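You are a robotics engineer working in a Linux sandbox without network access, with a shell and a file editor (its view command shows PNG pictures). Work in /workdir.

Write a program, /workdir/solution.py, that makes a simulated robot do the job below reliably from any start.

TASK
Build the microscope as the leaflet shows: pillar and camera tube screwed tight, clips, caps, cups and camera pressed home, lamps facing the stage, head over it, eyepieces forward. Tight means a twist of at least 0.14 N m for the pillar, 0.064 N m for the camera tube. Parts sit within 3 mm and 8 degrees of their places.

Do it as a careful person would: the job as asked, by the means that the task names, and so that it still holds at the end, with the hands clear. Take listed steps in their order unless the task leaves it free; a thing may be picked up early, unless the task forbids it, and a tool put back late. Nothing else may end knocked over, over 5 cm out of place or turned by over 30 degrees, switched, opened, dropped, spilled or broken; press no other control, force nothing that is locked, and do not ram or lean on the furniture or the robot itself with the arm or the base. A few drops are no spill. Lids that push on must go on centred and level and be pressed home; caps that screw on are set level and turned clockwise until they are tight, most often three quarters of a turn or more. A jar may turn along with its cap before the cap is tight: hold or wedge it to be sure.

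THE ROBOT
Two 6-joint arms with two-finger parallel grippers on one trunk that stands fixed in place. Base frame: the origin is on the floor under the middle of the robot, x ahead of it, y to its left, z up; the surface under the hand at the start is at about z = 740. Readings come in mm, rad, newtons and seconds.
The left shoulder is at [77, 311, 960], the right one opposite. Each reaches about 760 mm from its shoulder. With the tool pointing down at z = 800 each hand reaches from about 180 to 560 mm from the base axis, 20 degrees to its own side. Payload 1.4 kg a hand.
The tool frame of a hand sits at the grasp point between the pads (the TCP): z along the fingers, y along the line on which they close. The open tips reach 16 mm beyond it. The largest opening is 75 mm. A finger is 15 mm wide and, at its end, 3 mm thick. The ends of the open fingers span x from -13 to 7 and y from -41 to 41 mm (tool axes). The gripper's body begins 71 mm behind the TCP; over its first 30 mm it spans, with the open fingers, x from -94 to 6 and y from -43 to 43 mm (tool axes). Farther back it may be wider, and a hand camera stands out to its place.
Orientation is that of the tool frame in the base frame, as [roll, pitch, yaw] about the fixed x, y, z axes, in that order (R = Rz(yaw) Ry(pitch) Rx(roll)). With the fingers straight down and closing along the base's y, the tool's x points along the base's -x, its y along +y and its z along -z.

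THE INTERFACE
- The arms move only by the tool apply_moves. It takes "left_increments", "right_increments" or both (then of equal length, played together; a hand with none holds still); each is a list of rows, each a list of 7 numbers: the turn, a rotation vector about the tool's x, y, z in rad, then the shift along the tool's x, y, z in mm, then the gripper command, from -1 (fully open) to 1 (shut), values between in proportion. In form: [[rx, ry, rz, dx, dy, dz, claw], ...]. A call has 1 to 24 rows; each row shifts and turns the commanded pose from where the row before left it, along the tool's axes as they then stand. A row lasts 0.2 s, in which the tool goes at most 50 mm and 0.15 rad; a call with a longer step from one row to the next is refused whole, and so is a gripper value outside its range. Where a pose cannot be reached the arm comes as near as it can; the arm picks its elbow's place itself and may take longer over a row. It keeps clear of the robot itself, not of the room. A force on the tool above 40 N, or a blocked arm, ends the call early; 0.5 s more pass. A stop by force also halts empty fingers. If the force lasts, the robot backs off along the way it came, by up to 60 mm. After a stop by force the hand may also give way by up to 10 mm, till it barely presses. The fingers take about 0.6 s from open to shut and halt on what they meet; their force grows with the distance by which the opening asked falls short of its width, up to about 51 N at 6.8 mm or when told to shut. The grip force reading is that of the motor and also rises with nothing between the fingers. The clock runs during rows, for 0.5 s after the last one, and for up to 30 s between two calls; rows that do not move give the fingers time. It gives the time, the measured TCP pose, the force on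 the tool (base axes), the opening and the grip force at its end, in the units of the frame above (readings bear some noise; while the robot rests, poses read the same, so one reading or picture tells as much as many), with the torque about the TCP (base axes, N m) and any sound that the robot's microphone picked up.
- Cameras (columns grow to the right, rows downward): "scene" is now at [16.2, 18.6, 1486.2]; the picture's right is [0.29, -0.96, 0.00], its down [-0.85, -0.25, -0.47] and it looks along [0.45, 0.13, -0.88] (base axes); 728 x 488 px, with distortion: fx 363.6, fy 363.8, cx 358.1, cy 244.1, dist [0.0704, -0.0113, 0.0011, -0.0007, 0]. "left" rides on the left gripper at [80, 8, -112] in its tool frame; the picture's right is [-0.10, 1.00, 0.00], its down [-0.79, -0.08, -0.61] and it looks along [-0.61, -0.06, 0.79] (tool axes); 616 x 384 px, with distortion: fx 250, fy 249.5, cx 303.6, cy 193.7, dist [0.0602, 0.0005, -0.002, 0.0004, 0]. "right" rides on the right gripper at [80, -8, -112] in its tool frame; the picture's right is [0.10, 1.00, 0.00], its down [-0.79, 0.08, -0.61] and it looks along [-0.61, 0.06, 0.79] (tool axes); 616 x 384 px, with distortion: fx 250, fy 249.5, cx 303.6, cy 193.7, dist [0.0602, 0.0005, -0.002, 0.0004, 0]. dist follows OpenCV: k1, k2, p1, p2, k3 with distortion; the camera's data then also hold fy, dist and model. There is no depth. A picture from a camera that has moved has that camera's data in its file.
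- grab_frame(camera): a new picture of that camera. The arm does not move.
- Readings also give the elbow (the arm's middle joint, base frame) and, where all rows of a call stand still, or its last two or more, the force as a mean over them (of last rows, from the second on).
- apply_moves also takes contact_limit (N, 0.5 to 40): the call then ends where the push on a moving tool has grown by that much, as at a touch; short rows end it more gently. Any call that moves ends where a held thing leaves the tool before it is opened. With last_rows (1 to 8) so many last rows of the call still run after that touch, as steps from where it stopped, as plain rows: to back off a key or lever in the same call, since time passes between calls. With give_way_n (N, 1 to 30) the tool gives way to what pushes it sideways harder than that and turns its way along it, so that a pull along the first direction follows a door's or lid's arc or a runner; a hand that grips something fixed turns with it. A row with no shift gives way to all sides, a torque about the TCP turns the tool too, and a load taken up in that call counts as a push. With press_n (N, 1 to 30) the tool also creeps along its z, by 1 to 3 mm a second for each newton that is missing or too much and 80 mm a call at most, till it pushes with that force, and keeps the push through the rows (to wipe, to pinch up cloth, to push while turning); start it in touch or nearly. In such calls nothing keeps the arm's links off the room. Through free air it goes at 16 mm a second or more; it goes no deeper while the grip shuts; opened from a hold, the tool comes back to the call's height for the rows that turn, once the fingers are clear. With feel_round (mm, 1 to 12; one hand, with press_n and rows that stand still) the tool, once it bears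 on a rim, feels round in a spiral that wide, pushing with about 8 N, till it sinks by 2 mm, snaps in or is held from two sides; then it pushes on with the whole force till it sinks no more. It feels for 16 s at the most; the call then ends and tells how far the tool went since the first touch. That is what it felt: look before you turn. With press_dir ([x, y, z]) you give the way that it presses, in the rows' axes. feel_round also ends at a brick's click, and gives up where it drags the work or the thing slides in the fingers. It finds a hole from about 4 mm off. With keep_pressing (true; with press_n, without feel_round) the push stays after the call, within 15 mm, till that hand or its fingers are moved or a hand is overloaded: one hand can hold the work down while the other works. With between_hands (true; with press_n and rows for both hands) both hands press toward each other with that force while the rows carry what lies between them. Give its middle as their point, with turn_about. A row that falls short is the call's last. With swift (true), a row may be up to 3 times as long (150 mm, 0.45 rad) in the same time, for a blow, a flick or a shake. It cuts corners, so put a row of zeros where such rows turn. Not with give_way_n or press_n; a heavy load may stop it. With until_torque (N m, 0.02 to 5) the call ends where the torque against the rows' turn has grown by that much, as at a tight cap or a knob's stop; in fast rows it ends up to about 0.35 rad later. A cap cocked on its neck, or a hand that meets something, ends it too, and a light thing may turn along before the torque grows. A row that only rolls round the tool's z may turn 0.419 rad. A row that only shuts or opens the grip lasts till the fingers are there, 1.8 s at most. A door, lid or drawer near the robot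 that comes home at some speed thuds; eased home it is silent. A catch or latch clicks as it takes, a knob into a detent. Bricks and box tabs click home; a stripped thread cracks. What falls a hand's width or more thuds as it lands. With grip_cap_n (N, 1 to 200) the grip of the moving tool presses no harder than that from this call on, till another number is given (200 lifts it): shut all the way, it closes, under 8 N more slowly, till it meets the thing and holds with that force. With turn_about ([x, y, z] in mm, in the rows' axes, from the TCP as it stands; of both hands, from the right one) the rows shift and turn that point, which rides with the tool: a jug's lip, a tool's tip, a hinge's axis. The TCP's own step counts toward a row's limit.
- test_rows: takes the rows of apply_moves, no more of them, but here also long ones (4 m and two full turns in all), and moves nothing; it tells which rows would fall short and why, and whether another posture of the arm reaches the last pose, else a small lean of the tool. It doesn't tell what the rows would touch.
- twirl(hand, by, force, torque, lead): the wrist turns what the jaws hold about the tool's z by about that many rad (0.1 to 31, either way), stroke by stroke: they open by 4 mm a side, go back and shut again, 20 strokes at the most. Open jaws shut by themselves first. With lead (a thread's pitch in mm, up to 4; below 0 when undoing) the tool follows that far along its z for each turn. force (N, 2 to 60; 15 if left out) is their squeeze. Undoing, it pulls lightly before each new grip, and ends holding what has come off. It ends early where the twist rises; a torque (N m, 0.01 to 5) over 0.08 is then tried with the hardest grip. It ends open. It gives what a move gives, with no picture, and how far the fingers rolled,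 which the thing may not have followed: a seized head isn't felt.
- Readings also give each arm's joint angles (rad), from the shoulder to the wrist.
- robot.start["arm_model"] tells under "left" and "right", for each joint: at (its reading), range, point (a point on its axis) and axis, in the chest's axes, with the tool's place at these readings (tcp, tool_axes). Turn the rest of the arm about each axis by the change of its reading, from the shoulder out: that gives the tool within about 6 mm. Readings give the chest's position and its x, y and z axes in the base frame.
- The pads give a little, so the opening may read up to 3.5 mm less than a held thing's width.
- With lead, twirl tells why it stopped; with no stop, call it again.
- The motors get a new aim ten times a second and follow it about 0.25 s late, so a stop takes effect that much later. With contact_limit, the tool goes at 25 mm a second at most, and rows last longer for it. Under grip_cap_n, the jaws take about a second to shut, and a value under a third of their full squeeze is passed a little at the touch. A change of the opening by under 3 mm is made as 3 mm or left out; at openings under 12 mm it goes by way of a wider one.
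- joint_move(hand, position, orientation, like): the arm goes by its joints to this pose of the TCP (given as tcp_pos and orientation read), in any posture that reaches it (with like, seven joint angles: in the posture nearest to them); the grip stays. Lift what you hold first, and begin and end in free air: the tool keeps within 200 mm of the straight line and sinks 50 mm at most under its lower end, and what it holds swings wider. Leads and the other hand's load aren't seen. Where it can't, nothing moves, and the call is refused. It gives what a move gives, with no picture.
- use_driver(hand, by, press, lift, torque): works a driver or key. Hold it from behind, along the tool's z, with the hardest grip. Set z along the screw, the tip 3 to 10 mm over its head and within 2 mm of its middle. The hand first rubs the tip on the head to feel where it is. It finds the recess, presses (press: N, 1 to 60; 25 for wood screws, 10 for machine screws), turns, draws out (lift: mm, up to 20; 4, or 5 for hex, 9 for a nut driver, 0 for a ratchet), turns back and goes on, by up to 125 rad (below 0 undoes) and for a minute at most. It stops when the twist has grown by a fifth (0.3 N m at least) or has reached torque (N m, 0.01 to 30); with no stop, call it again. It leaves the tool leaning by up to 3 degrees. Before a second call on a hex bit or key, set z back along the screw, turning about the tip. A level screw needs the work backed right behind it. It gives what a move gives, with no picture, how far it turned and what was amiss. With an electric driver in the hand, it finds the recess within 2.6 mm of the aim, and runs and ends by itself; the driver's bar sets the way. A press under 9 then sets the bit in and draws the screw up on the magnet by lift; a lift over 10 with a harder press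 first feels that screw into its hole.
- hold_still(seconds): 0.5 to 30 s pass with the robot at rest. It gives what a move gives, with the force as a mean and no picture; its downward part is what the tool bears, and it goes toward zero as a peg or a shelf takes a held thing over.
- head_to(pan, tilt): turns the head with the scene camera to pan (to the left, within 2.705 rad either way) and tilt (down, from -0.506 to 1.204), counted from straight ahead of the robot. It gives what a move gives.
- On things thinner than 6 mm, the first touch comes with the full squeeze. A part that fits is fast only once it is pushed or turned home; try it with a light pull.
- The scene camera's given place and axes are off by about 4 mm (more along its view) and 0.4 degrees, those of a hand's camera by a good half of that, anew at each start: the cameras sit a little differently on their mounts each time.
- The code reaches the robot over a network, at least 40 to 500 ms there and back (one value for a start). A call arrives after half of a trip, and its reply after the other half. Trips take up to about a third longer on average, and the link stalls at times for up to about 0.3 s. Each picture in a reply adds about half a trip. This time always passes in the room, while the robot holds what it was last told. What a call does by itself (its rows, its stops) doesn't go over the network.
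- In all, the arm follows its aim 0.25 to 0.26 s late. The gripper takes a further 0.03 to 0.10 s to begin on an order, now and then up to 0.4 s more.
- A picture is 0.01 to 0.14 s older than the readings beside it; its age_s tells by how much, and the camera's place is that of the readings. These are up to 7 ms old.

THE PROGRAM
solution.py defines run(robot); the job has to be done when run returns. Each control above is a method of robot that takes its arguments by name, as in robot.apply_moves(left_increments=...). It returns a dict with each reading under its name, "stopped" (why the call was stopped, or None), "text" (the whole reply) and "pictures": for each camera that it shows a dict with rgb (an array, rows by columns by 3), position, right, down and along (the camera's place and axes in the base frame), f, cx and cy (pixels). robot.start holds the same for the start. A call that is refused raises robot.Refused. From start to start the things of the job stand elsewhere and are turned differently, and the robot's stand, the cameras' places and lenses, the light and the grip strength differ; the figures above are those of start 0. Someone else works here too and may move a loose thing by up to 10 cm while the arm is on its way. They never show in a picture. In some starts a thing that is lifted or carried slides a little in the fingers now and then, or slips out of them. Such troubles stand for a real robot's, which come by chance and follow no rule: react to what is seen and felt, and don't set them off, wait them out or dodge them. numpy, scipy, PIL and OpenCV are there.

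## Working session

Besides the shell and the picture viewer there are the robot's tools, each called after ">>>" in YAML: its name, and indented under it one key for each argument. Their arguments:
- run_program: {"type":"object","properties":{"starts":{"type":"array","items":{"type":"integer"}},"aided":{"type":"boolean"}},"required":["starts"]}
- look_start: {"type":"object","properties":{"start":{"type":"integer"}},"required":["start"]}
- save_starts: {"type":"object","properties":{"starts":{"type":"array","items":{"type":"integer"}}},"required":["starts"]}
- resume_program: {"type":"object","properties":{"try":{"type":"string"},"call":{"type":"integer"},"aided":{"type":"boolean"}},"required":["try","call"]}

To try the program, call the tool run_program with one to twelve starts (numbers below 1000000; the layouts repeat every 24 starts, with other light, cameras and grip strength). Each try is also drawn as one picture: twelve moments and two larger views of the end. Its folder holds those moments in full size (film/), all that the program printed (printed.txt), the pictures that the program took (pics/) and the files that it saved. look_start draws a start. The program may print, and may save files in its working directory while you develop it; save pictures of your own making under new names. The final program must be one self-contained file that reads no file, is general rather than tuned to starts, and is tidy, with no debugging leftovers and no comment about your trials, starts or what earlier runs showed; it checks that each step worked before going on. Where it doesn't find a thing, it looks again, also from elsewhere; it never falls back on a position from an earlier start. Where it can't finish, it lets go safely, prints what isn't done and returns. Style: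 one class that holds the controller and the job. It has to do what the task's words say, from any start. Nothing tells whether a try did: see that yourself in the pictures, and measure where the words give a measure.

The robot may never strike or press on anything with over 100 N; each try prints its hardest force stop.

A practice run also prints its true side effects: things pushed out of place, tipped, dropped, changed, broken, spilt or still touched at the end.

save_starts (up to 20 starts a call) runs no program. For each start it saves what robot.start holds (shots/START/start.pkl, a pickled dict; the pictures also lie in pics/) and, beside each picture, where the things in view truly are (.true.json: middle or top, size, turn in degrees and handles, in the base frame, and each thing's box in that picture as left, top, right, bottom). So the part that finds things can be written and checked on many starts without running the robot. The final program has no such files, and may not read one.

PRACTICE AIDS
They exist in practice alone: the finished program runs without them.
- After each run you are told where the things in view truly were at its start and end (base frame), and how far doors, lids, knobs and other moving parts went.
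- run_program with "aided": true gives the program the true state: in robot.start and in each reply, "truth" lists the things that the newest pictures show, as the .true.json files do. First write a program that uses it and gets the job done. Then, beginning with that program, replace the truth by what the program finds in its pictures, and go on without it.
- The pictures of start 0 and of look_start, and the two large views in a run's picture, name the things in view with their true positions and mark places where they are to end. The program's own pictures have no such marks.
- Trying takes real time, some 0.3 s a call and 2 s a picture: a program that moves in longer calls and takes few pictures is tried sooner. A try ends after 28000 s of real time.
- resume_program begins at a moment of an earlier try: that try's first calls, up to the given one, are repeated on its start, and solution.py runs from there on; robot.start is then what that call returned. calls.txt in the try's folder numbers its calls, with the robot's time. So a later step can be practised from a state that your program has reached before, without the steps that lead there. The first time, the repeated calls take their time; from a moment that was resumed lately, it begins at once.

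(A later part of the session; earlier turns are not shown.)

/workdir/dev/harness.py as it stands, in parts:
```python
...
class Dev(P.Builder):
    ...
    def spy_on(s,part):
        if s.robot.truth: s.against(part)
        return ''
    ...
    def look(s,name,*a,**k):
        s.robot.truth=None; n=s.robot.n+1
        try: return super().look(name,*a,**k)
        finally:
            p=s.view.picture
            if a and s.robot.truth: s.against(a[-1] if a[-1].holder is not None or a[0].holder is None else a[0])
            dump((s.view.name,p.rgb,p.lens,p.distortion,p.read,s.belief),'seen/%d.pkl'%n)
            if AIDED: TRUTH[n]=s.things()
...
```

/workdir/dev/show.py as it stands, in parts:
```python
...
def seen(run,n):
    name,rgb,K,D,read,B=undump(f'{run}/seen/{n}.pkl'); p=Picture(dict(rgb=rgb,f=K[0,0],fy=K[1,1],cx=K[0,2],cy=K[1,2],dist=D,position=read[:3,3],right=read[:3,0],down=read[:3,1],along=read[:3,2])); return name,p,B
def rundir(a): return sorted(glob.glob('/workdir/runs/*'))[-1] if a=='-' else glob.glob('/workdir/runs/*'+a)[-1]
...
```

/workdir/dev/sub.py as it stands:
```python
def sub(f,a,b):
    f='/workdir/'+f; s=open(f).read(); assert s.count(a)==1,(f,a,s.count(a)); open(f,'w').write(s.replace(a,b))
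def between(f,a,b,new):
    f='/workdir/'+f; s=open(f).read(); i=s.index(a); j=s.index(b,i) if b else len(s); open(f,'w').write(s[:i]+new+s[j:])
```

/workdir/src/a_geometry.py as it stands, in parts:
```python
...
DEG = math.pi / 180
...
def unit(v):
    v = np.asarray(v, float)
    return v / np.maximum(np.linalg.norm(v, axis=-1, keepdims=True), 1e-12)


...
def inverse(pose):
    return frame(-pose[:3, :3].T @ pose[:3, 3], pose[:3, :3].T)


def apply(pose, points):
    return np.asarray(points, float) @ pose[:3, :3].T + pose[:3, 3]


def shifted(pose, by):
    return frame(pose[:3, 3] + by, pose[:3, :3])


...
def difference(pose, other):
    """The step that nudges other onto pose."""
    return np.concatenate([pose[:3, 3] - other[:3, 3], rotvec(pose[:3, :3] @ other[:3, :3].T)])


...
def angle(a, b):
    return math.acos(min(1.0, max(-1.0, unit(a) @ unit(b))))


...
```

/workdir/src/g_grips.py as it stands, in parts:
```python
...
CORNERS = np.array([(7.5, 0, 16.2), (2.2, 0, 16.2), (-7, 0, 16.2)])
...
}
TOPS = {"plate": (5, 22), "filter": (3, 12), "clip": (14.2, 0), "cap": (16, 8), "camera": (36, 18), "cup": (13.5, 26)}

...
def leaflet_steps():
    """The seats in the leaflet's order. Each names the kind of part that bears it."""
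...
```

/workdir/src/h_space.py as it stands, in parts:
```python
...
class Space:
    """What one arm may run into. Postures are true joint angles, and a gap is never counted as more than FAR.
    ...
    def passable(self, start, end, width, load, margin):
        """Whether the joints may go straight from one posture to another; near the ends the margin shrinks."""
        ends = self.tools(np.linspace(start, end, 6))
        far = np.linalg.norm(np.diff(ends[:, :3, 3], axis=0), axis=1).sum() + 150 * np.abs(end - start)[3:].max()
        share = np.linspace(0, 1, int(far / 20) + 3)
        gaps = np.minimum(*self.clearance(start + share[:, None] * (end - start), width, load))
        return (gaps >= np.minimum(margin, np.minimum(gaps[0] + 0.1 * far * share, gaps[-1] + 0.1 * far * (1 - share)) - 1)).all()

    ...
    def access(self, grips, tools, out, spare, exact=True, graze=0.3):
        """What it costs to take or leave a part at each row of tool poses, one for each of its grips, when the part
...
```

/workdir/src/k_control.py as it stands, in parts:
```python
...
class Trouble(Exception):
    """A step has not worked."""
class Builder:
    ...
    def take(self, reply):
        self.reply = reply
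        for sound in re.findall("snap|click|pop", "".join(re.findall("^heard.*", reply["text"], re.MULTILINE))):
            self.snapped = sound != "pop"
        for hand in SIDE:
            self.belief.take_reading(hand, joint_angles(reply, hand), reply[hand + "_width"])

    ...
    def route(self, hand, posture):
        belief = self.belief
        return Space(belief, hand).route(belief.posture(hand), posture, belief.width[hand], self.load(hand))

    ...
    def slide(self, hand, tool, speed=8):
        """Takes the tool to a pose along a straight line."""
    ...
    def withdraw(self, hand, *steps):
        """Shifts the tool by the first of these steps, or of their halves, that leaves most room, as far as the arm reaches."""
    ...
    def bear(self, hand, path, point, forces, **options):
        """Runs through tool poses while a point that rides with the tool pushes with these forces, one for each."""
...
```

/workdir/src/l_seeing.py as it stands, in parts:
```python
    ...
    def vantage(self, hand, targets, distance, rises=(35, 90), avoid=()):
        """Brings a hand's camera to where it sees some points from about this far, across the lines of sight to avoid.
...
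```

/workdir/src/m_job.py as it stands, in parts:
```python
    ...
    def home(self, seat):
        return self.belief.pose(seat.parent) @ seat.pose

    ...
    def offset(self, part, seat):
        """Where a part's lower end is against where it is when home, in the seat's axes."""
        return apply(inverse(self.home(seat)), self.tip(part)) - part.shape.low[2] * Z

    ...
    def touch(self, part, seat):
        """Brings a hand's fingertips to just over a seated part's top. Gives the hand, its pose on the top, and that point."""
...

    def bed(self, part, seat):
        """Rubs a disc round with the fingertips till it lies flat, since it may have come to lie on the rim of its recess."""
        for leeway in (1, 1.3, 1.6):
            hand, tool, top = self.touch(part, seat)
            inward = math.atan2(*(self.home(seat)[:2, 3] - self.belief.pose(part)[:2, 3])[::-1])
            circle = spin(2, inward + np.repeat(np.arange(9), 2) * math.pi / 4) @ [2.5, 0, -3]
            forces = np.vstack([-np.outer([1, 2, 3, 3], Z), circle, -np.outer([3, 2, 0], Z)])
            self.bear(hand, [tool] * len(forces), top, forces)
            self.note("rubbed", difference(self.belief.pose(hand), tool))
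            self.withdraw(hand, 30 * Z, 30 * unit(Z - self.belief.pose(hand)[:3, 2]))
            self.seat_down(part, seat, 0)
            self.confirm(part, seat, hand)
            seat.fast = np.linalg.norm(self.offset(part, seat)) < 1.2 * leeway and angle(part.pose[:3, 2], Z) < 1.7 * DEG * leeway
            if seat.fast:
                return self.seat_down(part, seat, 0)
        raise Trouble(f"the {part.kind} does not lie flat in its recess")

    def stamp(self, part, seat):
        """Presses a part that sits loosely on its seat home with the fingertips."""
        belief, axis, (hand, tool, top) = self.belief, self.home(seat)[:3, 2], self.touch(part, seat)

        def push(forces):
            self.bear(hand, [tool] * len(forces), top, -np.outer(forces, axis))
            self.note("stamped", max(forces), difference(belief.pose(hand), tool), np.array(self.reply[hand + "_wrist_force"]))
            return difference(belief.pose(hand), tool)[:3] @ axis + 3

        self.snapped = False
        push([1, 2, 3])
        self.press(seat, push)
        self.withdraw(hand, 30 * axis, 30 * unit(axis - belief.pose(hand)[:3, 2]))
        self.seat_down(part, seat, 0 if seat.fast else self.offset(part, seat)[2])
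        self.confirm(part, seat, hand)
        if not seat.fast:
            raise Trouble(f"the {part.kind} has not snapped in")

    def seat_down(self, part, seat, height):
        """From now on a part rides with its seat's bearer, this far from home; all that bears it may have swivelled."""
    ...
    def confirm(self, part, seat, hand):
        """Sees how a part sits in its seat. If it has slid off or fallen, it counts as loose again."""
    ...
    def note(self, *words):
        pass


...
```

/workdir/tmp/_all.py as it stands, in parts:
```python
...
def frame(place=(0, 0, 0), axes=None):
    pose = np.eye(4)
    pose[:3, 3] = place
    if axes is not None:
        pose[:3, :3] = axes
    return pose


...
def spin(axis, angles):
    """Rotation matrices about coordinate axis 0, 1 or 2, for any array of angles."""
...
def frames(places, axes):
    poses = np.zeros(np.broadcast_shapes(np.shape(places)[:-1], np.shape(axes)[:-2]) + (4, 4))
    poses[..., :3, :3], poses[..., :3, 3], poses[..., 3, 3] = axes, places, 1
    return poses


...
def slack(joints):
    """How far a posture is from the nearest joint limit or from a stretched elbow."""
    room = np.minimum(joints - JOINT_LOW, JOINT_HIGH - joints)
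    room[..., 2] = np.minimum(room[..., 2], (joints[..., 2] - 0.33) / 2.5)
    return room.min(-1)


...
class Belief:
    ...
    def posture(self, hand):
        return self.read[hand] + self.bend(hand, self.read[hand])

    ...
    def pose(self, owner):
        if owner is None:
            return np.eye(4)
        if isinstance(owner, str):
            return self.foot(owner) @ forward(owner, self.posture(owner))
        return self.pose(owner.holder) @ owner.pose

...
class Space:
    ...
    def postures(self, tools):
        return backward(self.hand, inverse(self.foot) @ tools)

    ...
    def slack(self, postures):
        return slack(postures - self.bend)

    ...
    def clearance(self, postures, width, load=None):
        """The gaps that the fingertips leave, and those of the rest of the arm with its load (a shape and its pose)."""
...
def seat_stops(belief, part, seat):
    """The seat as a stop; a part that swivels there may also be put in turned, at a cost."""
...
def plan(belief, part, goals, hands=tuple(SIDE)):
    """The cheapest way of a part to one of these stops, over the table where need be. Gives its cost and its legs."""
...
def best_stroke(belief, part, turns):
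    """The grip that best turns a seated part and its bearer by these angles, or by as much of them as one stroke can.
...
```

```bash
cd /workdir; sed -n 1,341p src/h_space.py
```

```text
# ---------------------------------------------------------------- free room, and the ways through it

FAR = 30.0
OTHER = {"left": "right", "right": "left"}
PARK = np.array([0, -0.7, 1.6, 0.3, 0, 0])
SIGHT = np.linspace([18, 0, -15], [70, 0, -115], 9)
PADDED = RADII + np.concatenate([np.clip((10 - BALLS[:, 2]) * 0.04, 0, 6), np.full(len(RADII) - len(BALLS), 10)])


class Space:
    """What one arm may run into. Postures are true joint angles, and a gap is never counted as more than FAR.

    For plans, the other arm is taken to be parked."""

    def __init__(self, belief, hand, without=(), parked=False):
        self.hand, self.foot, self.mat, self.floor, self.failed = hand, belief.foot(hand), belief.mat, belief.floor, belief.failed
        self.bend = belief.bend(hand, belief.read[hand])
        self.solids = [(thing.shape, belief.pose(thing)) for thing in belief.things
                       if thing not in without and thing.holder != hand]
        self.solids += [(BENCH, frame([0, self.mat[0, 1], TABLE])), (TRUNK, np.eye(4))]
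        other = OTHER[hand]
        self.other = apply(belief.foot(other), balls(other, PARK if parked else belief.posture(other), belief.width[other]))

    def postures(self, tools):
        return backward(self.hand, inverse(self.foot) @ tools)

    def tools(self, postures):
        return self.foot @ forward(self.hand, postures)

    def slack(self, postures):
        return slack(postures - self.bend)

    def gap(self, points, radii, solids=None):
        """The least gap between the surroundings and each row of balls."""
        gaps = np.minimum(points[..., 2] - self.floor, (self.mat[1] + 8 - points[..., :2]).min(-1)) - radii
        shape, gaps, points = gaps.shape, gaps.ravel(), points.reshape(-1, 3)
        radii = np.broadcast_to(radii, shape).ravel()
        low, high = points.min(0) - radii.max() - FAR, points.max(0) + radii.max() + FAR
        for solid, pose in self.solids if solids is None else solids:
            middle, reach = apply(pose, solid.middle), np.abs(pose[:3, :3]) @ (solid.high - solid.middle)
            if (middle + reach > low).all() and (middle - reach < high).all():
                near = np.flatnonzero(points[:, 2] - radii < middle[2] + reach[2] + FAR)
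                near = near[(np.abs(points[near] - middle) - reach).max(1) < radii[near] + FAR]
                gaps[near] = np.minimum(gaps[near], solid.distance((points[near] - pose[:3, 3]) @ pose[:3, :3]) - radii[near])
        near = np.flatnonzero(SIDE[self.hand] * points[:, 1] - radii < (SIDE[self.hand] * self.other[:, 1] + RADII).max() + FAR)
        if len(near):
            big = RADII > 12
            apart = cdist(points[near], self.other[big]) - RADII[big] - 15
            gaps[near] = np.minimum(gaps[near], apart.min(1) - radii[near])
        return np.minimum(gaps.reshape(shape), FAR)

    def clearance(self, postures, width, load=None):
        """The gaps that the fingertips leave, and those of the rest of the arm with its load (a shape and its pose)."""
        gaps = self.gap(apply(self.foot, balls(self.hand, postures, width)), PADDED)
        tips = np.flatnonzero(BALLS[:, 2] > -10)
        rest = np.delete(gaps, tips, -1).min(-1)
        if load is not None:
            rest = np.minimum(rest, self.gap(spread(self.tools(postures) @ load[1], load[0].sparse), 2).min(-1))
        return gaps[..., tips].min(-1), rest

    def passable(self, start, end, width, load, margin):
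        """Whether the joints may go straight from one posture to another; near the ends the margin shrinks."""
        ends = self.tools(np.linspace(start, end, 6))
        far = np.linalg.norm(np.diff(ends[:, :3, 3], axis=0), axis=1).sum() + 150 * np.abs(end - start)[3:].max()
        share = np.linspace(0, 1, int(far / 20) + 3)
        gaps = np.minimum(*self.clearance(start + share[:, None] * (end - start), width, load))
        return (gaps >= np.minimum(margin, np.minimum(gaps[0] + 0.1 * far * share, gaps[-1] + 0.1 * far * (1 - share)) - 1)).all()

    def route(self, start, end, width, load=None):
        """Postures that lead from one posture to another, or None."""
        if self.passable(start, end, width, load, 20):
            return [end]
        random, ends = np.random.default_rng(1), self.tools(np.array([start, end]))
        steps = (unit(random.normal(0, 1, (2, 14, 3)) + Z - ends[:, None, :3, 2]) * random.uniform(30, 150, (2, 14, 1)))
        steps[:, :3], steps[:, 3:5] = np.outer([40, 80, 140], [-0.3, 0, 1]), -ends[:, None, :3, 2] * [[40], [90]]
        near = self.postures(frames(ends[:, None, :3, 3] + steps, ends[:, None, :3, :3])).reshape(-1, 6)
        share = random.uniform(0, 1, (300, 1))
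        vias = start + share * (end - start)
        vias += random.uniform(0, 0.8, (300, 1)) * (PARK - vias) * [0.3, 1, 1, 1, 0.5, 0] + random.normal(0, 0.2, (300, 6))
        vias = np.vstack([near[self.slack(near) > 0.05], vias[self.slack(vias) > 0.1]])
        nodes = np.vstack([start, end, vias[np.minimum(*self.clearance(vias, width, load)) > 12][:90]])
        lengths = cdist(nodes * [3, 3, 2, 1, 1, 0.5], nodes * [3, 3, 2, 1, 1, 0.5]) + 0.3
        for margin in (20, 9):
            graph, checked = lengths.copy(), set()
            for _ in range(250):
                cost, before = dijkstra(graph, indices=1, return_predecessors=True)
                if not np.isfinite(cost[0]):
                    break
                path = [0]
                while path[-1] != 1:
                    path.append(before[path[-1]])
                for a, b in zip(path, path[1:]):
                    if (a, b) not in checked and not self.passable(nodes[a], nodes[b], width, load, margin):
                        graph[a, b] = graph[b, a] = np.inf
                        break
                    checked.add((a, b))
                else:
                    return list(nodes[path[1:]])
        return None

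    def access(self, grips, tools, out, spare, exact=True, graze=0.3):
        """What it costs to take or leave a part at each row of tool poses, one for each of its grips, when the part
        leaves along out, the fingers open by spare and the margins round the gripper may be cut into by graze."""
        costs, open_ = np.full(tools.shape[:2], np.inf), tools[..., 2, 2] < 0.2
        tools, which = tools[open_], np.nonzero(open_)[1]
        stages = np.stack([tools, tools @ frame(-35 * Z), frames(tools[:, :3, 3] + out, tools[:, :3, :3])], 1)
        postures = self.postures(stages)
        room = self.slack(postures).min(1)
        cost = np.where(room > 0.045 - 0.02 * graze, grips.costs[which] + 0.12 / np.maximum(room, 0.01), np.inf)
        cost += 3 * np.maximum(1.15 - postures[:, 0, 2], 0)
        for failed in self.failed:
            cost += 3 * np.maximum(1 - np.linalg.norm((tools - failed) * [1, 1, 1, 0.02], axis=(1, 2)), 0)
        good = np.flatnonzero(np.isfinite(cost))
        if len(good):
            low = (spread(tools[good], BALLS[:, :3])[..., 2] - PADDED[:len(BALLS)]).min(1)
            cost[good[low < TABLE - graze]] = np.inf
        for stage in range(3 if exact else 0):
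            good = np.flatnonzero(np.isfinite(cost))
            if len(good):
                tips, rest = self.clearance(postures[good, stage], np.minimum(grips.widths + spare, 75)[which[good]])
                squeeze = 1.5 / (np.maximum(rest, -0.8) + 1.5) + 1 / (np.maximum(tips, -0.5) + 1.5)
                cost[good] += np.where((tips > -graze) & (rest > 0.5 - 2 * graze), squeeze * (1 if stage == 0 else 0.4), np.inf)
        good = np.flatnonzero(np.isfinite(cost) & exact)
        if len(good):
            cost[good] += np.clip(-self.gap(spread(tools[good], SIGHT), 8, self.solids[:-2]).min(1) / 6, 0, 1.5)
        costs[open_] = cost
        return costs


class Stop:
    """A pose that a part may be taken from or left at, with its twins and what each grip of each hand costs there.

    With skews, the fingers may come at the part turned by so much about the vertical; it swings in as they shut."""

    def __init__(self, kind, poses, out, cost=0.0, seated=False, skews=(0,)):
        self.grips, self.out, self.cost, self.seated, self.exact = Grips.of(kind), out, cost, seated, False
        self.poses, self.skews = np.repeat(poses, len(skews), 0), np.tile(skews, len(poses))
        self.spares = np.minimum(self.grips.spares, 7 if seated else 14) + 30 * max(skews)

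    def tools(self, twins=slice(None)):
        tools, turns = self.poses[twins, None] @ self.grips.tools, spin(2, self.skews[twins])[..., None, :, :]
        points = spread(self.poses[twins], self.grips.points)
        return frames(points - (turns @ points[..., None])[..., 0], turns) @ tools if self.skews.any() else tools

    def rate(self, spaces, exact, graze=0.3):
        costs = np.hstack([space.access(self.grips, self.tools(), self.out, self.spares, exact, graze) for space in spaces])
        costs += 6 * np.abs(self.skews)[:, None] + np.where(np.tile(self.grips.weak, len(spaces)) & self.seated, np.inf, 0)
        self.exact, self.twin, self.costs = exact, costs.argmin(0), costs.min(0) + (0 if exact else 0.9)


class Leg:
    """One hand takes a part at one stop and leaves it at the next. The tool's pose as it comes (take), once the part
    has lined up (grip) and the pinched point count from the part, whose pose is this one at first and goal at last."""

    def __init__(self, hand, grip, pose, start, twin, end, end_twin):
        grips, own = start.grips, inverse(pose) @ start.poses[twin]
        self.hand, self.start, self.end, self.width, self.spare = hand, start, end, grips.widths[grip], start.spares[grip]
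        self.take, self.grip = inverse(pose) @ start.tools([twin])[0, grip], own @ grips.tools[grip]
        self.point, self.goal = apply(own, grips.points[grip]), end.poses[end_twin] @ inverse(own)


def free_spots(belief, part, clear):
    """Places on the mat with the most room round them, spread over what the arms reach and away from points to keep clear."""
    low, high = belief.mat
    grid = np.mgrid[max(low[0] + 45, 240):600:20, low[1] + 60:high[1] - 60:20].reshape(2, -1).T
    room = np.full(len(grid), 140.0)
    for thing in belief.things:
        if thing is not part:
            room = np.minimum(room, cdist(grid, apply(belief.pose(thing), thing.shape.cloud[::3])[:, :2]).min(1))
    for point in clear:
        room[np.linalg.norm(grid - point[:2], axis=1) < 150] = 0
    room -= np.hypot(*(part.shape.high - part.shape.middle)[:2]) if part.kind not in ("lamp", "clip") else part.shape.radius
    room = np.minimum(room, np.minimum(high[1] - grid[:, 1], 200) - 70)
    spots = []
    for wish in ((380, 0), (300, 0), (460, 0), (380, 130), (380, -130), (400, 300), (400, -300), (300, 200), (300, -200)):
        merit = np.where(room > 10, np.minimum(room, 70) - 0.3 * np.linalg.norm(grid - wish, axis=1), -np.inf)
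        for spot in spots:
            merit[np.linalg.norm(grid - spot, axis=1) < 45] = -np.inf
        if np.isfinite(merit.max()):
            spots.append(grid[merit.argmax()])
    return spots


def table_stops(belief, part, clear=()):
    """The ways to lay a part on free places of the mat: as is usual for it, or as it lies now."""
    ups, now = RESTS[part.kind], resting(part.kind, belief.pose(part)[2, :3])[2, :3]
    if all(abs(now[2] - up[2]) > 0.3 if part.kind in ROUND else angle(now, resting(part.kind, up)[2, :3]) > 0.5 for up in ups):
        ups = ups + [now]
    return [Stop(part.kind, twins(part.kind, resting(part.kind, up, spot, yaw)), 25 * Z, 2.0)
            for spot in free_spots(belief, part, clear) for up in ups
            for yaw in np.arange(1 if part.kind in ROUND and up is Z else 12) * 4 * STEP]


def last_resorts(belief, part):
    """Ways to leave a held part just over the mat that suit the grip as it is; the lower it then lies the better."""
    stops, spots = [], free_spots(belief, part, ())
    for tilt in np.arange(-3, 3) * 12 * DEG:
        tool = frame(axes=spin(1, math.pi + tilt))
        pose = tool @ part.pose
        pose = shifted(pose, -apply(pose, part.shape.centre) * [1, 1, 0])
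        low = min(apply(pose, part.shape.cloud)[:, 2].min(), (apply(tool, BALLS[:, :3])[:, 2] - PADDED[:len(BALLS)]).min())
        poses = [frames([*spot, TABLE - low], spin(2, np.arange(12) * 4 * STEP)) @ pose for spot in spots]
        stops += [Stop(part.kind, there, 25 * Z, 0.5 * (apply(pose, part.shape.centre)[2] - low)) for there in poses]
    return stops


def seat_stops(belief, part, seat):
    """The seat as a stop; a part that swivels there may also be put in turned, at a cost."""
    pose = belief.pose(seat.parent) @ seat.pose @ frame(seat.drop * Z)
    out = pose[:3, 2] * (seat.entry + 12)
    if seat.kind not in SWIVELS:
        return [Stop(seat.kind, about_z(pose, np.arange(24) * 2 * STEP) if seat.kind in ROUND else twins(seat.kind, pose), out, 0, True)]
    stops, space = [], Space(belief, "left", [part, seat.parent], True)
    for yaw in np.arange(-11, 13) * 2 * STEP:
        sweep = about_z(pose, np.linspace(0, yaw, int(abs(yaw) / STEP) + 1))
        above = SHAPES[seat.kind].sparse[SHAPES[seat.kind].sparse[:, 2] > 1]
        gaps = space.gap(spread(sweep, above), 0).min(1)
        if gaps.min() >= min(gaps[0] - 0.3, 3):
            stops.append(Stop(seat.kind, sweep[-1:], out, 1.5 + abs(yaw) if yaw else 0, True))
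    return stops


def plan(belief, part, goals, hands=tuple(SIDE)):
    """The cheapest way of a part to one of these stops, over the table where need be. Gives its cost and its legs."""
    kind, count = part.kind, len(Grips.of(part.kind).tools)
    spaces, pose = [Space(belief, hand, [part], True) for hand in hands], belief.pose(part)
    stops, best = [None] + goals, (np.inf, [])
    for stop in stops[1:]:
        stop.rate(spaces, False)
    for by_table, skewed in ((False, False), (True, False), (True, True)):
        if skewed or not by_table:
            skews = np.arange(-4, 5) * 10 * DEG if skewed and not (kind in ROUND and abs(pose[2, 2]) > 0.7) else (0,)
            stops[0] = Stop(kind, twins(kind, pose), Z * (45 if kind == "head" else 25), skews=skews)
            stops[0].rate([Space(belief, hand, (), True) for hand in hands] if skewed else spaces, True, 1.2)
        else:
            for stop in table_stops(belief, part):
                stop.rate(spaces, False)
                stops.append(stop)
        while True:
            costs, fees = np.array([stop.costs for stop in stops]), np.array([stop.cost for stop in stops])
            final = np.array([stop in goals for stop in stops])
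            total, trails = np.where(np.arange(len(stops)) == 0, 0, np.inf), [[] for _ in stops]
            for _ in range(4 if by_table else 1):
                holding = np.where(final, np.inf, total)[:, None] + costs
                reached = holding.min(0) + costs + fees[:, None]
                trails = [trails[holding[:, grip].argmin()] + [(holding[:, grip].argmin(), grip, i)]
                          if reached[i, grip] < total[i] else trails[i] for i, grip in enumerate(reached.argmin(1))]
                total = np.minimum(total, reached.min(1))
            end = np.where(final, total, np.inf).argmin()
            unsure = [stops[i] for _, _, i in trails[end] if not stops[i].exact]
            if not unsure:
                break
            unsure[-1].rate(spaces, True)
        if final[end] and np.isfinite(total[end]):
            best = total[end], [Leg(hands[grip // count], grip % count, stops[a].poses[0] if a else pose, stops[a], stops[a].twin[grip],
                                    stops[b], stops[b].twin[grip]) for a, grip, b in trails[end]]
        if best[0] < (12 if by_table else 6):
            break
    return best


def neighbours(belief, part):
    """The loose parts within a gripper's width of a part, nearest first, and those of them that lie in its way up."""
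    gaps, upon, pose = {}, [], belief.pose(part)
    for thing in belief.of(*HANDLES):
        if thing is not part and thing.holder is None and not thing.lost:
            cloud = apply(thing.pose, thing.shape.cloud)
            gaps[thing] = part.shape.distance(apply(inverse(pose), cloud)).min()
            if gaps[thing] < 20 and any(part.shape.distance(apply(inverse(pose), cloud - h * Z)).min() < min(gaps[thing], 0) - 1
                                        for h in range(2, 22, 2)):
                upon.append(thing)
    return sorted((thing for thing in gaps if gaps[thing] < 100), key=gaps.get), upon


def best_goal(belief, part, stops):
    """The cost, the stop and the pose at which a held part is best left, with the grip as it truly is."""
    space, tool = Space(belief, part.holder), inverse(part.pose)
    grip = SimpleNamespace(costs=np.zeros(1), widths=np.array([belief.width[part.holder] + 1]))
    best = (np.inf, None, None)
    for stop in stops:
        poses = stop.poses
        if part.kind in ROUND and len(poses) == 2:
            poses = about_z(poses[0], np.arange(48) * STEP)
            poses = poses[np.abs((poses @ tool)[:, 2, 1]) < 0.3]
        if len(poses):
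            costs = space.access(grip, (poses @ tool)[:, None], stop.out, 7, graze=1.8)[:, 0] + stop.cost
            if costs.min() < best[0]:
                best = costs.min(), stop, poses[costs.argmin()]
    return best


def swung(belief, part, turns):
    """The move in the room of a seated part that turns by one angle about its own axis and by another with its bearer."""
    move = np.eye(4)
    for thing, turn in zip((part, part.holder), turns):
        move = turned(move, turn * belief.pose(thing)[:3, 2], belief.pose(thing)[:3, 3])
    return move


def best_stroke(belief, part, turns):
    """The grip that best turns a seated part and its bearer by these angles, or by as much of them as one stroke can.

    Gives a leg and the share of the angles that the stroke does; or None."""
    pose, grips, count = belief.pose(part), Grips.of(part.kind), max(math.ceil(np.abs(turns * [1, 2]).max() / STEP - 1e-6), 1)
    if part.kind in ROUND:
        starts = about_z(pose, np.arange(48) * math.copysign(STEP, turns[0]))
        cases, rows = [(starts, [part])], (np.arange(48)[:, None] + np.arange(count + 1)) % 48
    else:
        starts, rows, riders = pose[None], np.arange(count + 1)[None], [part]
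        for _ in range(2):
            riders += [thing for thing in belief.things if thing.holder in riders]
        own, whole = (np.array([swung(belief, part, share * turns * way) @ pose for share in np.linspace(0, 1, count + 1)])
                      for way in ([1, 0], [1, 1]))
        cases = [(starts, [part]), (own, riders)] + [(whole, riders + [part.holder])] * bool(turns[1])
    stop, lean = Stop(part.kind, starts, np.zeros(3)), 1 + grips.tools[:, 2, 2]
    for spare in (14, 8):
        stop.spares, best = np.minimum(grips.spares, spare), (np.inf,)
        for hand in SIDE:
            costs = functools.reduce(np.maximum, (Space(belief, hand, without, True).access(
                grips, poses[:, None] @ grips.tools, np.zeros(3), stop.spares) for poses, without in cases))
            costs = np.maximum.accumulate(costs[rows], 1)[:, 1:] + 2 * lean + 2.5 * count / np.arange(1, count + 1)[:, None]
            best = min(best, (costs.min(), hand, *np.unravel_index(costs.argmin(), costs.shape)))
        if len(best) > 1:
            _, hand, twin, length, grip = best
            return Leg(hand, grip, pose, stop, twin, stop, twin), (length + 1) / count
    return None


def best_stamp(belief, part, hands=tuple(SIDE)):
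    """The hand and the tool's pose, in a seated part's frame, that bring both fingertips to bear on its top; or None."""
    height, width = TOPS[part.kind]
    tilts = np.repeat(np.arange(-8, 6) * STEP, 24)
    axes = spin(2, np.tile(np.arange(24) * 2 * STEP, 14)) @ spin(1, math.pi + tilts)
    corners = np.column_stack([np.clip(2.2 - 80 * tilts, -7, 7.5), 0 * tilts, 16.2 + 0 * tilts])
    tools = frames(height * Z - (axes @ corners[..., None])[..., 0], axes)
    stamps = SimpleNamespace(widths=np.full(len(tools), width), costs=2 * tilts ** 2)
    pose = belief.pose(part)
    costs = np.array([Space(belief, hand, [part], True).access(stamps, (pose @ tools)[None], 12 * pose[:3, 2], 0)[0] for hand in hands])
    which, best = np.unravel_index(costs.argmin(), costs.shape)
    return (hands[which], tools[best]) if np.isfinite(costs.min()) else None
```

```bash
cd /workdir/dev; python - <<'EOF'
from sub import *
between('src/m_job.py','    def bed(self, part, seat):','    def stamp(self','''    def nudge(self, part, seat):
        """Strokes a disc toward its recess from four sides: the plate by its edge, the sunken filter by its face."""
        belief, (hand, tool, top), home = self.belief, self.touch(part, seat), self.home(seat)
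        inside, (x, y, _) = apply(inverse(tool), top), self.offset(part, seat)
        tips = apply(tool, np.vstack([CORNERS + 3 * Y, CORNERS - 3 * Y])) - top
        tool = shifted(tool, apply(home, min(TOPS[part.kind][0], seat.entry) * Z) - top)
        self.slide(hand, shifted(belief.pose(hand), 7 * Z))
        for way in spin(2, (round(2 * math.atan2(y, x) / math.pi) + np.arange(4)) * math.pi / 2) @ X @ home[:3, :3].T:
            edge = part.shape.high[0] - (tips[tips[:, 2] < 4] @ way).min()
            start, end = (edge + 11, edge - 1.5) if part.kind == "plate" else (3, -3)
            self.slide(hand, shifted(tool, start * way + 10 * Z), 15)
            shares, lifts, drags, downs = np.transpose(STROKE)
            path = [shifted(tool, (start + share * (end - start)) * way + lift * Z) for share, lift in zip(shares, lifts)]
            self.bear(hand, path[:-2], apply(belief.pose(hand), inside), -np.outer(drags, way)[:-2] - np.outer(downs, Z)[:-2])
            self.note("nudged", (difference(belief.pose(hand), path[-3])[:3] @ way, difference(belief.pose(hand), path[-3])[2]))
            self.slide(hand, path[-1], 15)
        self.withdraw(hand, 25 * Z, 25 * unit(Z - belief.pose(hand)[:3, 2]))
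        return hand

    def bed(self, part, seat):
        """Gets a disc to lie flat, since it may have come to lie on the rim of its recess."""
        for leeway in (1, 1.3, 1.6):
            hand = self.nudge(part, seat)
            self.seat_down(part, seat, 0)
            self.confirm(part, seat, hand)
            if part.kind == "plate" and self.vantage(hand, self.belief.pose(part)[:3, 3], 140, (18, 32)) is not None:
                self.look(hand, part)
            self.note("bedded", self.offset(part, seat), angle(part.pose[:3, 2], Z) / DEG, self.spy_on(part))
            seat.fast = np.linalg.norm(self.offset(part, seat)) < 1.2 * leeway and angle(part.pose[:3, 2], Z) < 1.7 * DEG * leeway
            if seat.fast:
                return self.seat_down(part, seat, 0)
        raise Trouble(f"the {part.kind} does not lie flat in its recess")

''')
sub('src/m_job.py','''            shares, lifts, drags, downs = np.transpose(STROKE)
            path = [shifted(tool, (start + share * (end - start)) * way + lift * Z) for share, lift in zip(shares, lifts)]
            self.bear(hand, path[:-2], apply(belief.pose(hand), inside), -np.outer(drags, way)[:-2] - np.outer(downs, Z)[:-2])
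            self.note("nudged", (difference(belief.pose(hand), path[-3])[:3] @ way, difference(belief.pose(hand), path[-3])[2]))
            self.slide(hand, path[-1], 15)
''','''            path = [shifted(tool, far * way) for far in (start, start, start, *np.linspace(start, end, 5), end, end)]
            path = [shifted(path[0], 7 * Z), shifted(path[0], 3 * Z), *path]
            forces = -np.outer([0, 0, 0, 0, 0, 1, 2, 2, 2, 2, 2, 2], way) - np.outer([0, 0, 1, 2, 2, 2, 2, 2, 2, 2, 2, 2], Z)
            self.bear(hand, path, apply(belief.pose(hand), inside), forces)
            self.note("nudged", (difference(belief.pose(hand), path[-1])[:3] @ way, difference(belief.pose(hand), path[-1])[2]))
            self.slide(hand, shifted(path[-1], 3 * way + 10 * Z), 15)
''')
sub('src/g_grips.py','"plate": (5, 22), "filter": (3, 12)','"plate": (5, 0), "filter": (3, 12)')
sub('src/h_space.py','''    pose = belief.pose(part)
    costs = np.array([Space(belief, hand, [part], True).access(stamps, (pose @ tools)[None], 12 * pose[:3, 2], 0)[0] for hand in hands])
''','''    pose = belief.pose(part)
    spots = frames([(0, 0, 0), *(45 * way + 4 * Z for way in (X, Y, -X, -Y) if part.kind == "plate")], np.eye(3))
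    costs = np.array([Space(belief, hand, [part], True).access(stamps, pose @ spots[:, None] @ tools, 12 * pose[:3, 2], 0).max(0)
                      for hand in hands])
''')
EOF
grep -n "def frames" -A8 ../src/a_geometry.py; sed -n 60,95p ../src/k_control.py
```

```text
                self.aim[hand], self.belief.push[hand] = tool_pose(self.reply, hand), np.zeros(6)
                self.drift[hand] += 20
                if "left the tool" in self.reply["text"]:
                    self.gripped = np.inf
                raise Trouble(f"the {hand} arm stopped: {self.reply['stopped'] or 'out of reach'}")

    def lead(self, hand, read):
        """By how much the command has to lead an arm's joints for its load."""
        return (burden(hand, read) - burden(hand, read, *self.belief.load(hand))) / STIFFNESS

    def friction(self, hand, read):
        """By how much friction holds an arm's joints back from their command."""
        return FRICTION + 0.08 * np.abs(self.belief.torques(hand, read)) / STIFFNESS

    def follow(self, hand, path, speed=36):
        """Eases the joints through these readings, with the command ahead by what friction will hold back."""
        start, friction = self.belief.read[hand], self.friction(hand, path[-1])
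        path = np.vstack([start, path])
        path = np.vstack([start] + [np.linspace(a, b, 2 + int(np.abs(b - a).max() / 0.1))[1:] for a, b in zip(path, path[1:])])
        tools = forward(hand, path)
        steps = np.array([difference(b, a) for a, b in zip(tools, tools[1:])])
        far = np.maximum(np.linalg.norm(steps[:, :3], axis=1), 330 * np.linalg.norm(steps[:, 3:], axis=1)) + 1e-6
        rows = far.sum() / speed
        count = math.ceil(min(rows + 5, 4 + 6 * rows))
        tick = np.arange(count) + 1.0
        pace = np.minimum(1, np.minimum(tick / 3, ((count + 1 - tick) / 5) ** 1.6))
        marks, along = np.cumsum(pace) / pace.sum() * far.sum(), np.append(0, np.cumsum(far))
        wanted = np.column_stack([np.interp(marks, along, joint) for joint in path.T])
        lead, end_lead = self.lead(hand, start), self.lead(hand, path[-1])
        lag = backward(hand, self.aim[hand]) - start - lead - self.belief.push[hand] / STIFFNESS
        way, aims = np.clip(lag / friction, -1, 1), []
        for i, (before, row) in enumerate(zip(np.vstack([start, wanted]), wanted)):
            coming = wanted[min(i + 2, count - 1)] - before
            way = np.where(np.abs(coming) > 0.0015, np.clip(way + np.sign(coming), -1, 1), way)
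            aims.append(row + lead + (end_lead - lead) * marks[i] / marks[-1] + friction * way)
        self.belief.push[hand] = np.zeros(6)
```

```bash
cd /workdir; for s in 4 5 9 10 11; do echo == $s; grep -n -B2 "no free way" runs/035_start$s/log.txt | cut -c1-150 | head -14; done; grep -h "REACH\|out of reach" runs/035_start*/log.txt | cut -c1-200 | head
```

```text
== 4
536-1153 confirm head 0.67 [ 0.6 -0.4 -0.2] tilt 1.07 yaw 15.93 ~[ 0.3  0.1 -0.3] t1/1 y-180.0 z884.0
537-1153 stroke head left -15.93 -15.93 15.89 [ 0.  0. 17.]
538:1154 TROUBLE the left arm finds no free way
== 5
290-692 confirm lamp 0.76 [-0.2  0.2  0.2] tilt 3.36 yaw 108.30 ~[ 2.6 -1.5  0.4] t3/5 y-47.0 z787.0
291-692 stroke lamp right -108.30 -36.10 48.32 [ 0.  -0.   8.5]
292:696 TROUBLE the right arm finds no free way
293-696 stroke lamp right -108.30 -36.10 48.32 [ 0.  -0.  13.5]
294:696 TROUBLE the right arm finds no free way
--
301-717 confirm lamp 0.62 [-0.1  0.2  0.1] tilt 4.42 yaw 79.44 ~[ 0.5  0.6 -0. ] t4/5 y-67.0 z787.0
302-717 stroke lamp left -79.44 -79.44 49.22 [-0.   0.  13.5]
303:719 TROUBLE the left arm finds no free way
304-722 stroke lamp left -79.44 -79.44 56.72 [-0.   0.  13.5]
305:722 TROUBLE the left arm finds no free way
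--
312-745 confirm lamp 0.82 [0.1 1.  0.1] tilt 3.51 yaw 7.83 ~[ 0.7 -0.9 -0.7] t3/4 y-141.0 z788.0
313-745 stroke lamp left -7.83 -7.83 48.13 [-0.  -0.  13.5]
== 9
438-1171 TROUBLE something is in the way at the head
439-1175 plan head 3.51 ((left 7.78))
440:1175 TROUBLE the left arm finds no free way
== 10
352-965 confirm lamp 0.77 [-0.3  0.4  0.2] tilt 3.39 yaw 91.10 ~[ 0.4 -0.1  0.4] t3/4 y-52.0 z787.0
353-965 stroke lamp right -91.10 -77.09 48.31 [-0.   0.  13.5]
354:966 TROUBLE the right arm finds no free way
== 11
236-560 confirm lamp 0.69 [-0.   0.  -0.3] tilt 3.34 yaw 97.52 ~[-0.3  0.   0. ] t3/4 y-32.0 z787.0
237-560 stroke lamp right -97.52 -76.63 55.31 [-0.   0.  13.5]
238:563 TROUBLE the right arm finds no free way
--
400-987 review right (0.58) ~[-5.3 -4.8 -0.9] t65/61 y120.0 z772.0
401-987 plan head 4.25 ((right 75.20))
402:988 TROUBLE the right arm finds no free way
   REACH 794 ["left hand out of reach, approached as far as the arm can: row 11 (row 11: the arm would meet the robot's body; short by 5.0 mm and 0.017 rad)"]
794 TROUBLE the left arm stopped: out of reach
   REACH 646 ["right hand out of reach, approached as far as the arm can: row 1 (row 1: the arm can't take that pose from this posture; short by 0.0 mm and 0.052 rad)"]
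646 TROUBLE the right arm stopped: out of reach
   REACH 528 ["right hand out of reach, approached as far as the arm can: row 4 (row 4: the arm would meet the robot's body; short by 5.0 mm and 0.017 rad)"]
528 TROUBLE the right arm stopped: out of reach
```

```bash
cd /workdir/dev; sed -n 38,60p ../src/k_control.py; cat > t58.py <<'EOF'
"no free way cases"
from show import *
for st,n,kind in (('5',692,'lamp'),('5',717,'lamp'),('10',965,'lamp'),('11',560,'lamp'),('11',987,'head'),('9',1175,'head'),('4',1153,'head')):
    run=rundir('035_start'+st); ns=sorted(int(os.path.basename(f)[:-4]) for f in glob.glob(run+'/seen/*.pkl')); n=max(k for k in ns if k<=n)
    name,p,B=seen(run,n); c=B.pose(name)[:3,3] if name in SIDE else np.zeros(3)
    t=min(B.of(kind),key=lambda t:np.linalg.norm(B.pose(t)[:3,3]-c))
    if t.seat:
        a=(inverse(B.pose(t.seat.parent)@t.seat.pose)@B.pose(t)); y=math.atan2(a[1,0],a[0,0]); r=best_stroke(B,t,np.array([-y,0]))
        if r is None: print(st,n,'no stroke'); continue
        leg=r[0]
    else:
        seat=[s for x in leaflet_steps() for s in x if s.kind==kind][0]; seat.parent=B.of(seat.on)[0]; leg=plan(B,t,seat_stops(B,t,seat))[1][0]
    h=leg.hand; B.read[OTHER[h]]=PARK.copy(); S=Space(B,h); end=S.postures(B.pose(t)@leg.take@frame(-35*Z)); w=min(leg.width+leg.spare,75)
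    print(st,n,h,'from',B.posture(h),'to',end,'gaps',np.array(S.clearance(B.posture(h),w)),np.array(S.clearance(end,w)),'route',S.route(B.posture(h),end,w) is not None)
    for b in (35,50,70,100,150): 
        q=S.postures(B.pose(t)@leg.take@frame(-b*Z)); print('   ',b,np.array(S.clearance(q,w)),'%.2f'%S.slack(q),end='')
    print()
EOF
python t58.py
```

```text
    def take(self, reply):
        self.reply = reply
        for sound in re.findall("snap|click|pop", "".join(re.findall("^heard.*", reply["text"], re.MULTILINE))):
            self.snapped = sound != "pop"
        for hand in SIDE:
            self.belief.take_reading(hand, joint_angles(reply, hand), reply[hand + "_width"])

    def play(self, hand, aims, **options):
        """Commands one posture after another, counted as the joints read."""
        rows, last = [], self.aim[hand]
        for aim in forward(hand, np.clip(aims, JOINT_LOW + 0.01, JOINT_HIGH - 0.01)):
            step = difference(aim, last)
            count = int(max(np.linalg.norm(step[:3]) / 48, np.linalg.norm(step[3:]) / 0.14)) + 1
            rows += [nudged(last, step * (i + 1) / count) for i in range(count)]
            last = aim
        for first in range(0, len(rows), 24):
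            poses = [self.aim[hand]] + rows[first:first + 24]
            steps = [inverse(a) @ b for a, b in zip(poses, poses[1:])]
            increments = [[*rotvec(step).tolist(), *step[:3, 3].tolist(), self.claw[hand]] for step in steps]
            self.take(self.robot.apply_moves(**{hand + "_increments": increments}, **options))
            self.aim[hand], self.drift[hand] = poses[-1], self.drift[hand] + 1
            if self.reply["stopped"] or "commanded pose" in self.reply["text"] or "out of reach" in self.reply["text"]:
                self.aim[hand], self.belief.push[hand] = tool_pose(self.reply, hand), np.zeros(6)
5 692 right from [-0.01 -0.7   1.61  0.3  -0.02  0.01] to [ 0.56  1.16  0.97  0.21 -0.23 -0.19] gaps [30. 30.] [5.5 9.9] route False
    35 [5.5 9.9] 0.25    50 [ 5.87 20.71] 0.29    70 [14.73 30.  ] 0.34    100 [30. 30.] 0.40    150 [30. 30.] 0.47
5 717 left from [-0.14  1.24  0.76  0.84  0.85  1.24] to [-0.54  0.97  1.28  0.29 -0.63 -0.68] gaps [16.19 14.66] [ 5.51 11.1 ] route False
    35 [ 5.51 11.1 ] 0.38    50 [ 5.86 22.56] 0.40    70 [16.36 30.  ] 0.41    100 [30. 30.] 0.43    150 [30. 30.] 0.45
10 965 right from [ 0.8   1.07  1.17  0.8   0.65 -1.74] to [ 0.43  0.63  1.92 -0.24 -0.19 -0.17] gaps [ 9.96 19.62] [ 5.51 11.1 ] route True
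    35 [ 5.51 11.1 ] 0.64    50 [ 5.86 22.56] 0.66    70 [16.36 30.  ] 0.68    100 [30. 30.] 0.71    150 [30. 30.] 0.75
11 560 right from [-0.  -0.7  1.6  0.3 -0.   0. ] to [ 0.37  0.82  1.68 -0.24 -0.48 -0.32] gaps [30. 30.] [ 5.58 11.71] route False
    35 [ 5.58 11.71] 0.54    50 [ 5.94 23.33] 0.56    70 [17.33 30.  ] 0.59    100 [30. 30.] 0.63    150 [30. 30.] 0.67
11 987 right from [-0.95  0.05  2.66  0.34 -1.   -1.44] to [-0.22  0.1   2.36  0.53 -0.07 -0.75] gaps [ 7.32 21.29] [ 7.8  17.16] route False
    35 [ 7.8  17.16] 0.69    50 [ 8.51 30.  ] 0.71    70 [23.66 30.  ] 0.75    100 [30. 30.] 0.66    150 [30. 30.] 0.45
9 1166 left from [-0.96  0.42  1.84  0.8  -0.06 -0.64] to [-0.96  0.41  1.82  0.82 -0.07 -0.64] gaps [ 2.43 14.  ] [10.49 21.24] route True
    35 [10.49 21.24] 0.60    50 [15.97 27.91] 0.59    70 [23.4 30. ] 0.57    100 [30. 30.] 0.54    150 [30. 30.] 0.38
4 1153 left from [-0.32  0.71  1.08  1.19  0.52  1.19] to [-0.43  0.86  0.86  1.33  0.26  1.12] gaps [5.06 7.11] [ 5.12 13.1 ] route True
    35 [ 5.12 13.1 ] 0.21    50 [ 5.73 16.69] 0.19    70 [14.28 22.7 ] 0.12    100 [23.19 30.  ] -0.11    150 [30. 30.] -0.56
```

```bash
cd /workdir/dev; python - <<'EOF'
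from sub import *
sub('src/h_space.py','''    def passable(self, start, end, width, load, margin):
        """Whether the joints may go straight from one posture to another; near the ends the margin shrinks."""''','''    def passable(self, start, end, width, load, margin, grace=0):
        """Whether the joints may go straight from one posture to another. Near the ends the margin shrinks to the gap
        that there is, which may then stay for a stretch of grace."""''')
sub('src/h_space.py','''        return (gaps >= np.minimum(margin, np.minimum(gaps[0] + 0.1 * far * share, gaps[-1] + 0.1 * far * (1 - share)) - 1)).all()''','''        needed = gaps[[0, -1], None] + 0.1 * np.maximum(far * np.array([share, 1 - share]) - grace, 0)
        return (gaps >= np.minimum(margin, needed.min(0) - 1)).all()''')
sub('src/h_space.py','for margin in (20, 9):','for margin, grace in ((20, 0), (9, 0), (9, 35)):')
sub('src/h_space.py','width, load, margin):\n                        graph','width, load, margin, grace):\n                        graph')
EOF
python t58.py | grep route | awk '{print $1,$2,$NF}' | tr '\n' ';'; cd ..; for a in "10 794" "11 646" "14 528"; do set -- $a; echo == $1; grep -B4 -A3 "^$2 TROUBLE" runs/035_start$1/log.txt | cut -c1-130; grep "^$2 " runs/035_start$1/joints.txt | cut -c1-200; done
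```

```text
5 692 True;5 717 True;10 965 True;11 560 True;11 987 True;9 1166 True;4 1153 True;== 10
792 == DONE clip 
792 == SAVED clip clock 1292 cpu 77 real 1448
792 plan lamp 5.06 ((left 37.53))
   REACH 794 ["left hand out of reach, approached as far as the arm can: row 11 (row 11: the arm would meet the robot's body; shor
794 TROUBLE the left arm stopped: out of reach
797 plan lamp 6.50 ((left 59.96))
801 review scene (None)
802 review left (0.76) ~[-1.7  0.1 -0.3] t90/90 y112.0 z748.0
794 l lag [ 0. -1.  1. -2. -1.  1.] fr [ 4. 15.  9.  6.  9.  7.] tcp [342.1 -57.3 792.7] w 19.6 f [ 0.4 -1.2  0.8]
== 11
640 push 3 [ 0.5 -0.1  6. ] [-2.7 -0.6  3.2]
642 watch ((0.70 None) (0.79 0.68)) [0.4 0.2 6.3] ~[ 0.7 -0.3  0. ] t0/0 y-87.0 z855.0
645 push 4 [0.6 0.6 6.5] [-4.3 -2.7  0. ]
   REACH 646 ["right hand out of reach, approached as far as the arm can: row 1 (row 1: the arm can't take that pose from this pos
646 TROUBLE the right arm stopped: out of reach
650 stroke pillar left -200.00 -111.11 67.44 [ -0.   0. 130.]
653 review scene (None)
654 review left (0.58) ~[-0.7  0.9  0.1] t0/0 y-87.0 z855.0
646 r lag [-0. -0. -1.  2.  2. -1.] fr [ 4. 17. 10. 11.  6.  7.] tcp [615.7  62.6 878. ] w 29.2 f [ 0.1 -0.2 -0.7]
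== 14
521 down [-2.2 0.8 -0.5|0.3 0.3 0.1]
524 review left (0.77) ~[-0.5  1.6 -0.2] t90/90 y120.0 z748.0
524 plan lamp 6.69 ((right 37.48))
   REACH 528 ["right hand out of reach, approached as far as the arm can: row 4 (row 4: the arm would meet the robot's body; short
528 TROUBLE the right arm stopped: out of reach
532 plan lamp 8.97 ((left 82.09))
536 review scene (None)
537 review left (0.76) ~[-0.9  2.  -0.2] t90/90 y120.0 z748.0
528 r lag [-1. -0.  0. -2. -2. -2.] fr [ 4. 12.  8. 10.  7.  7.] tcp [313.1  60.5 792.6] w 17.6 f [0.5 0.  1.5]
```

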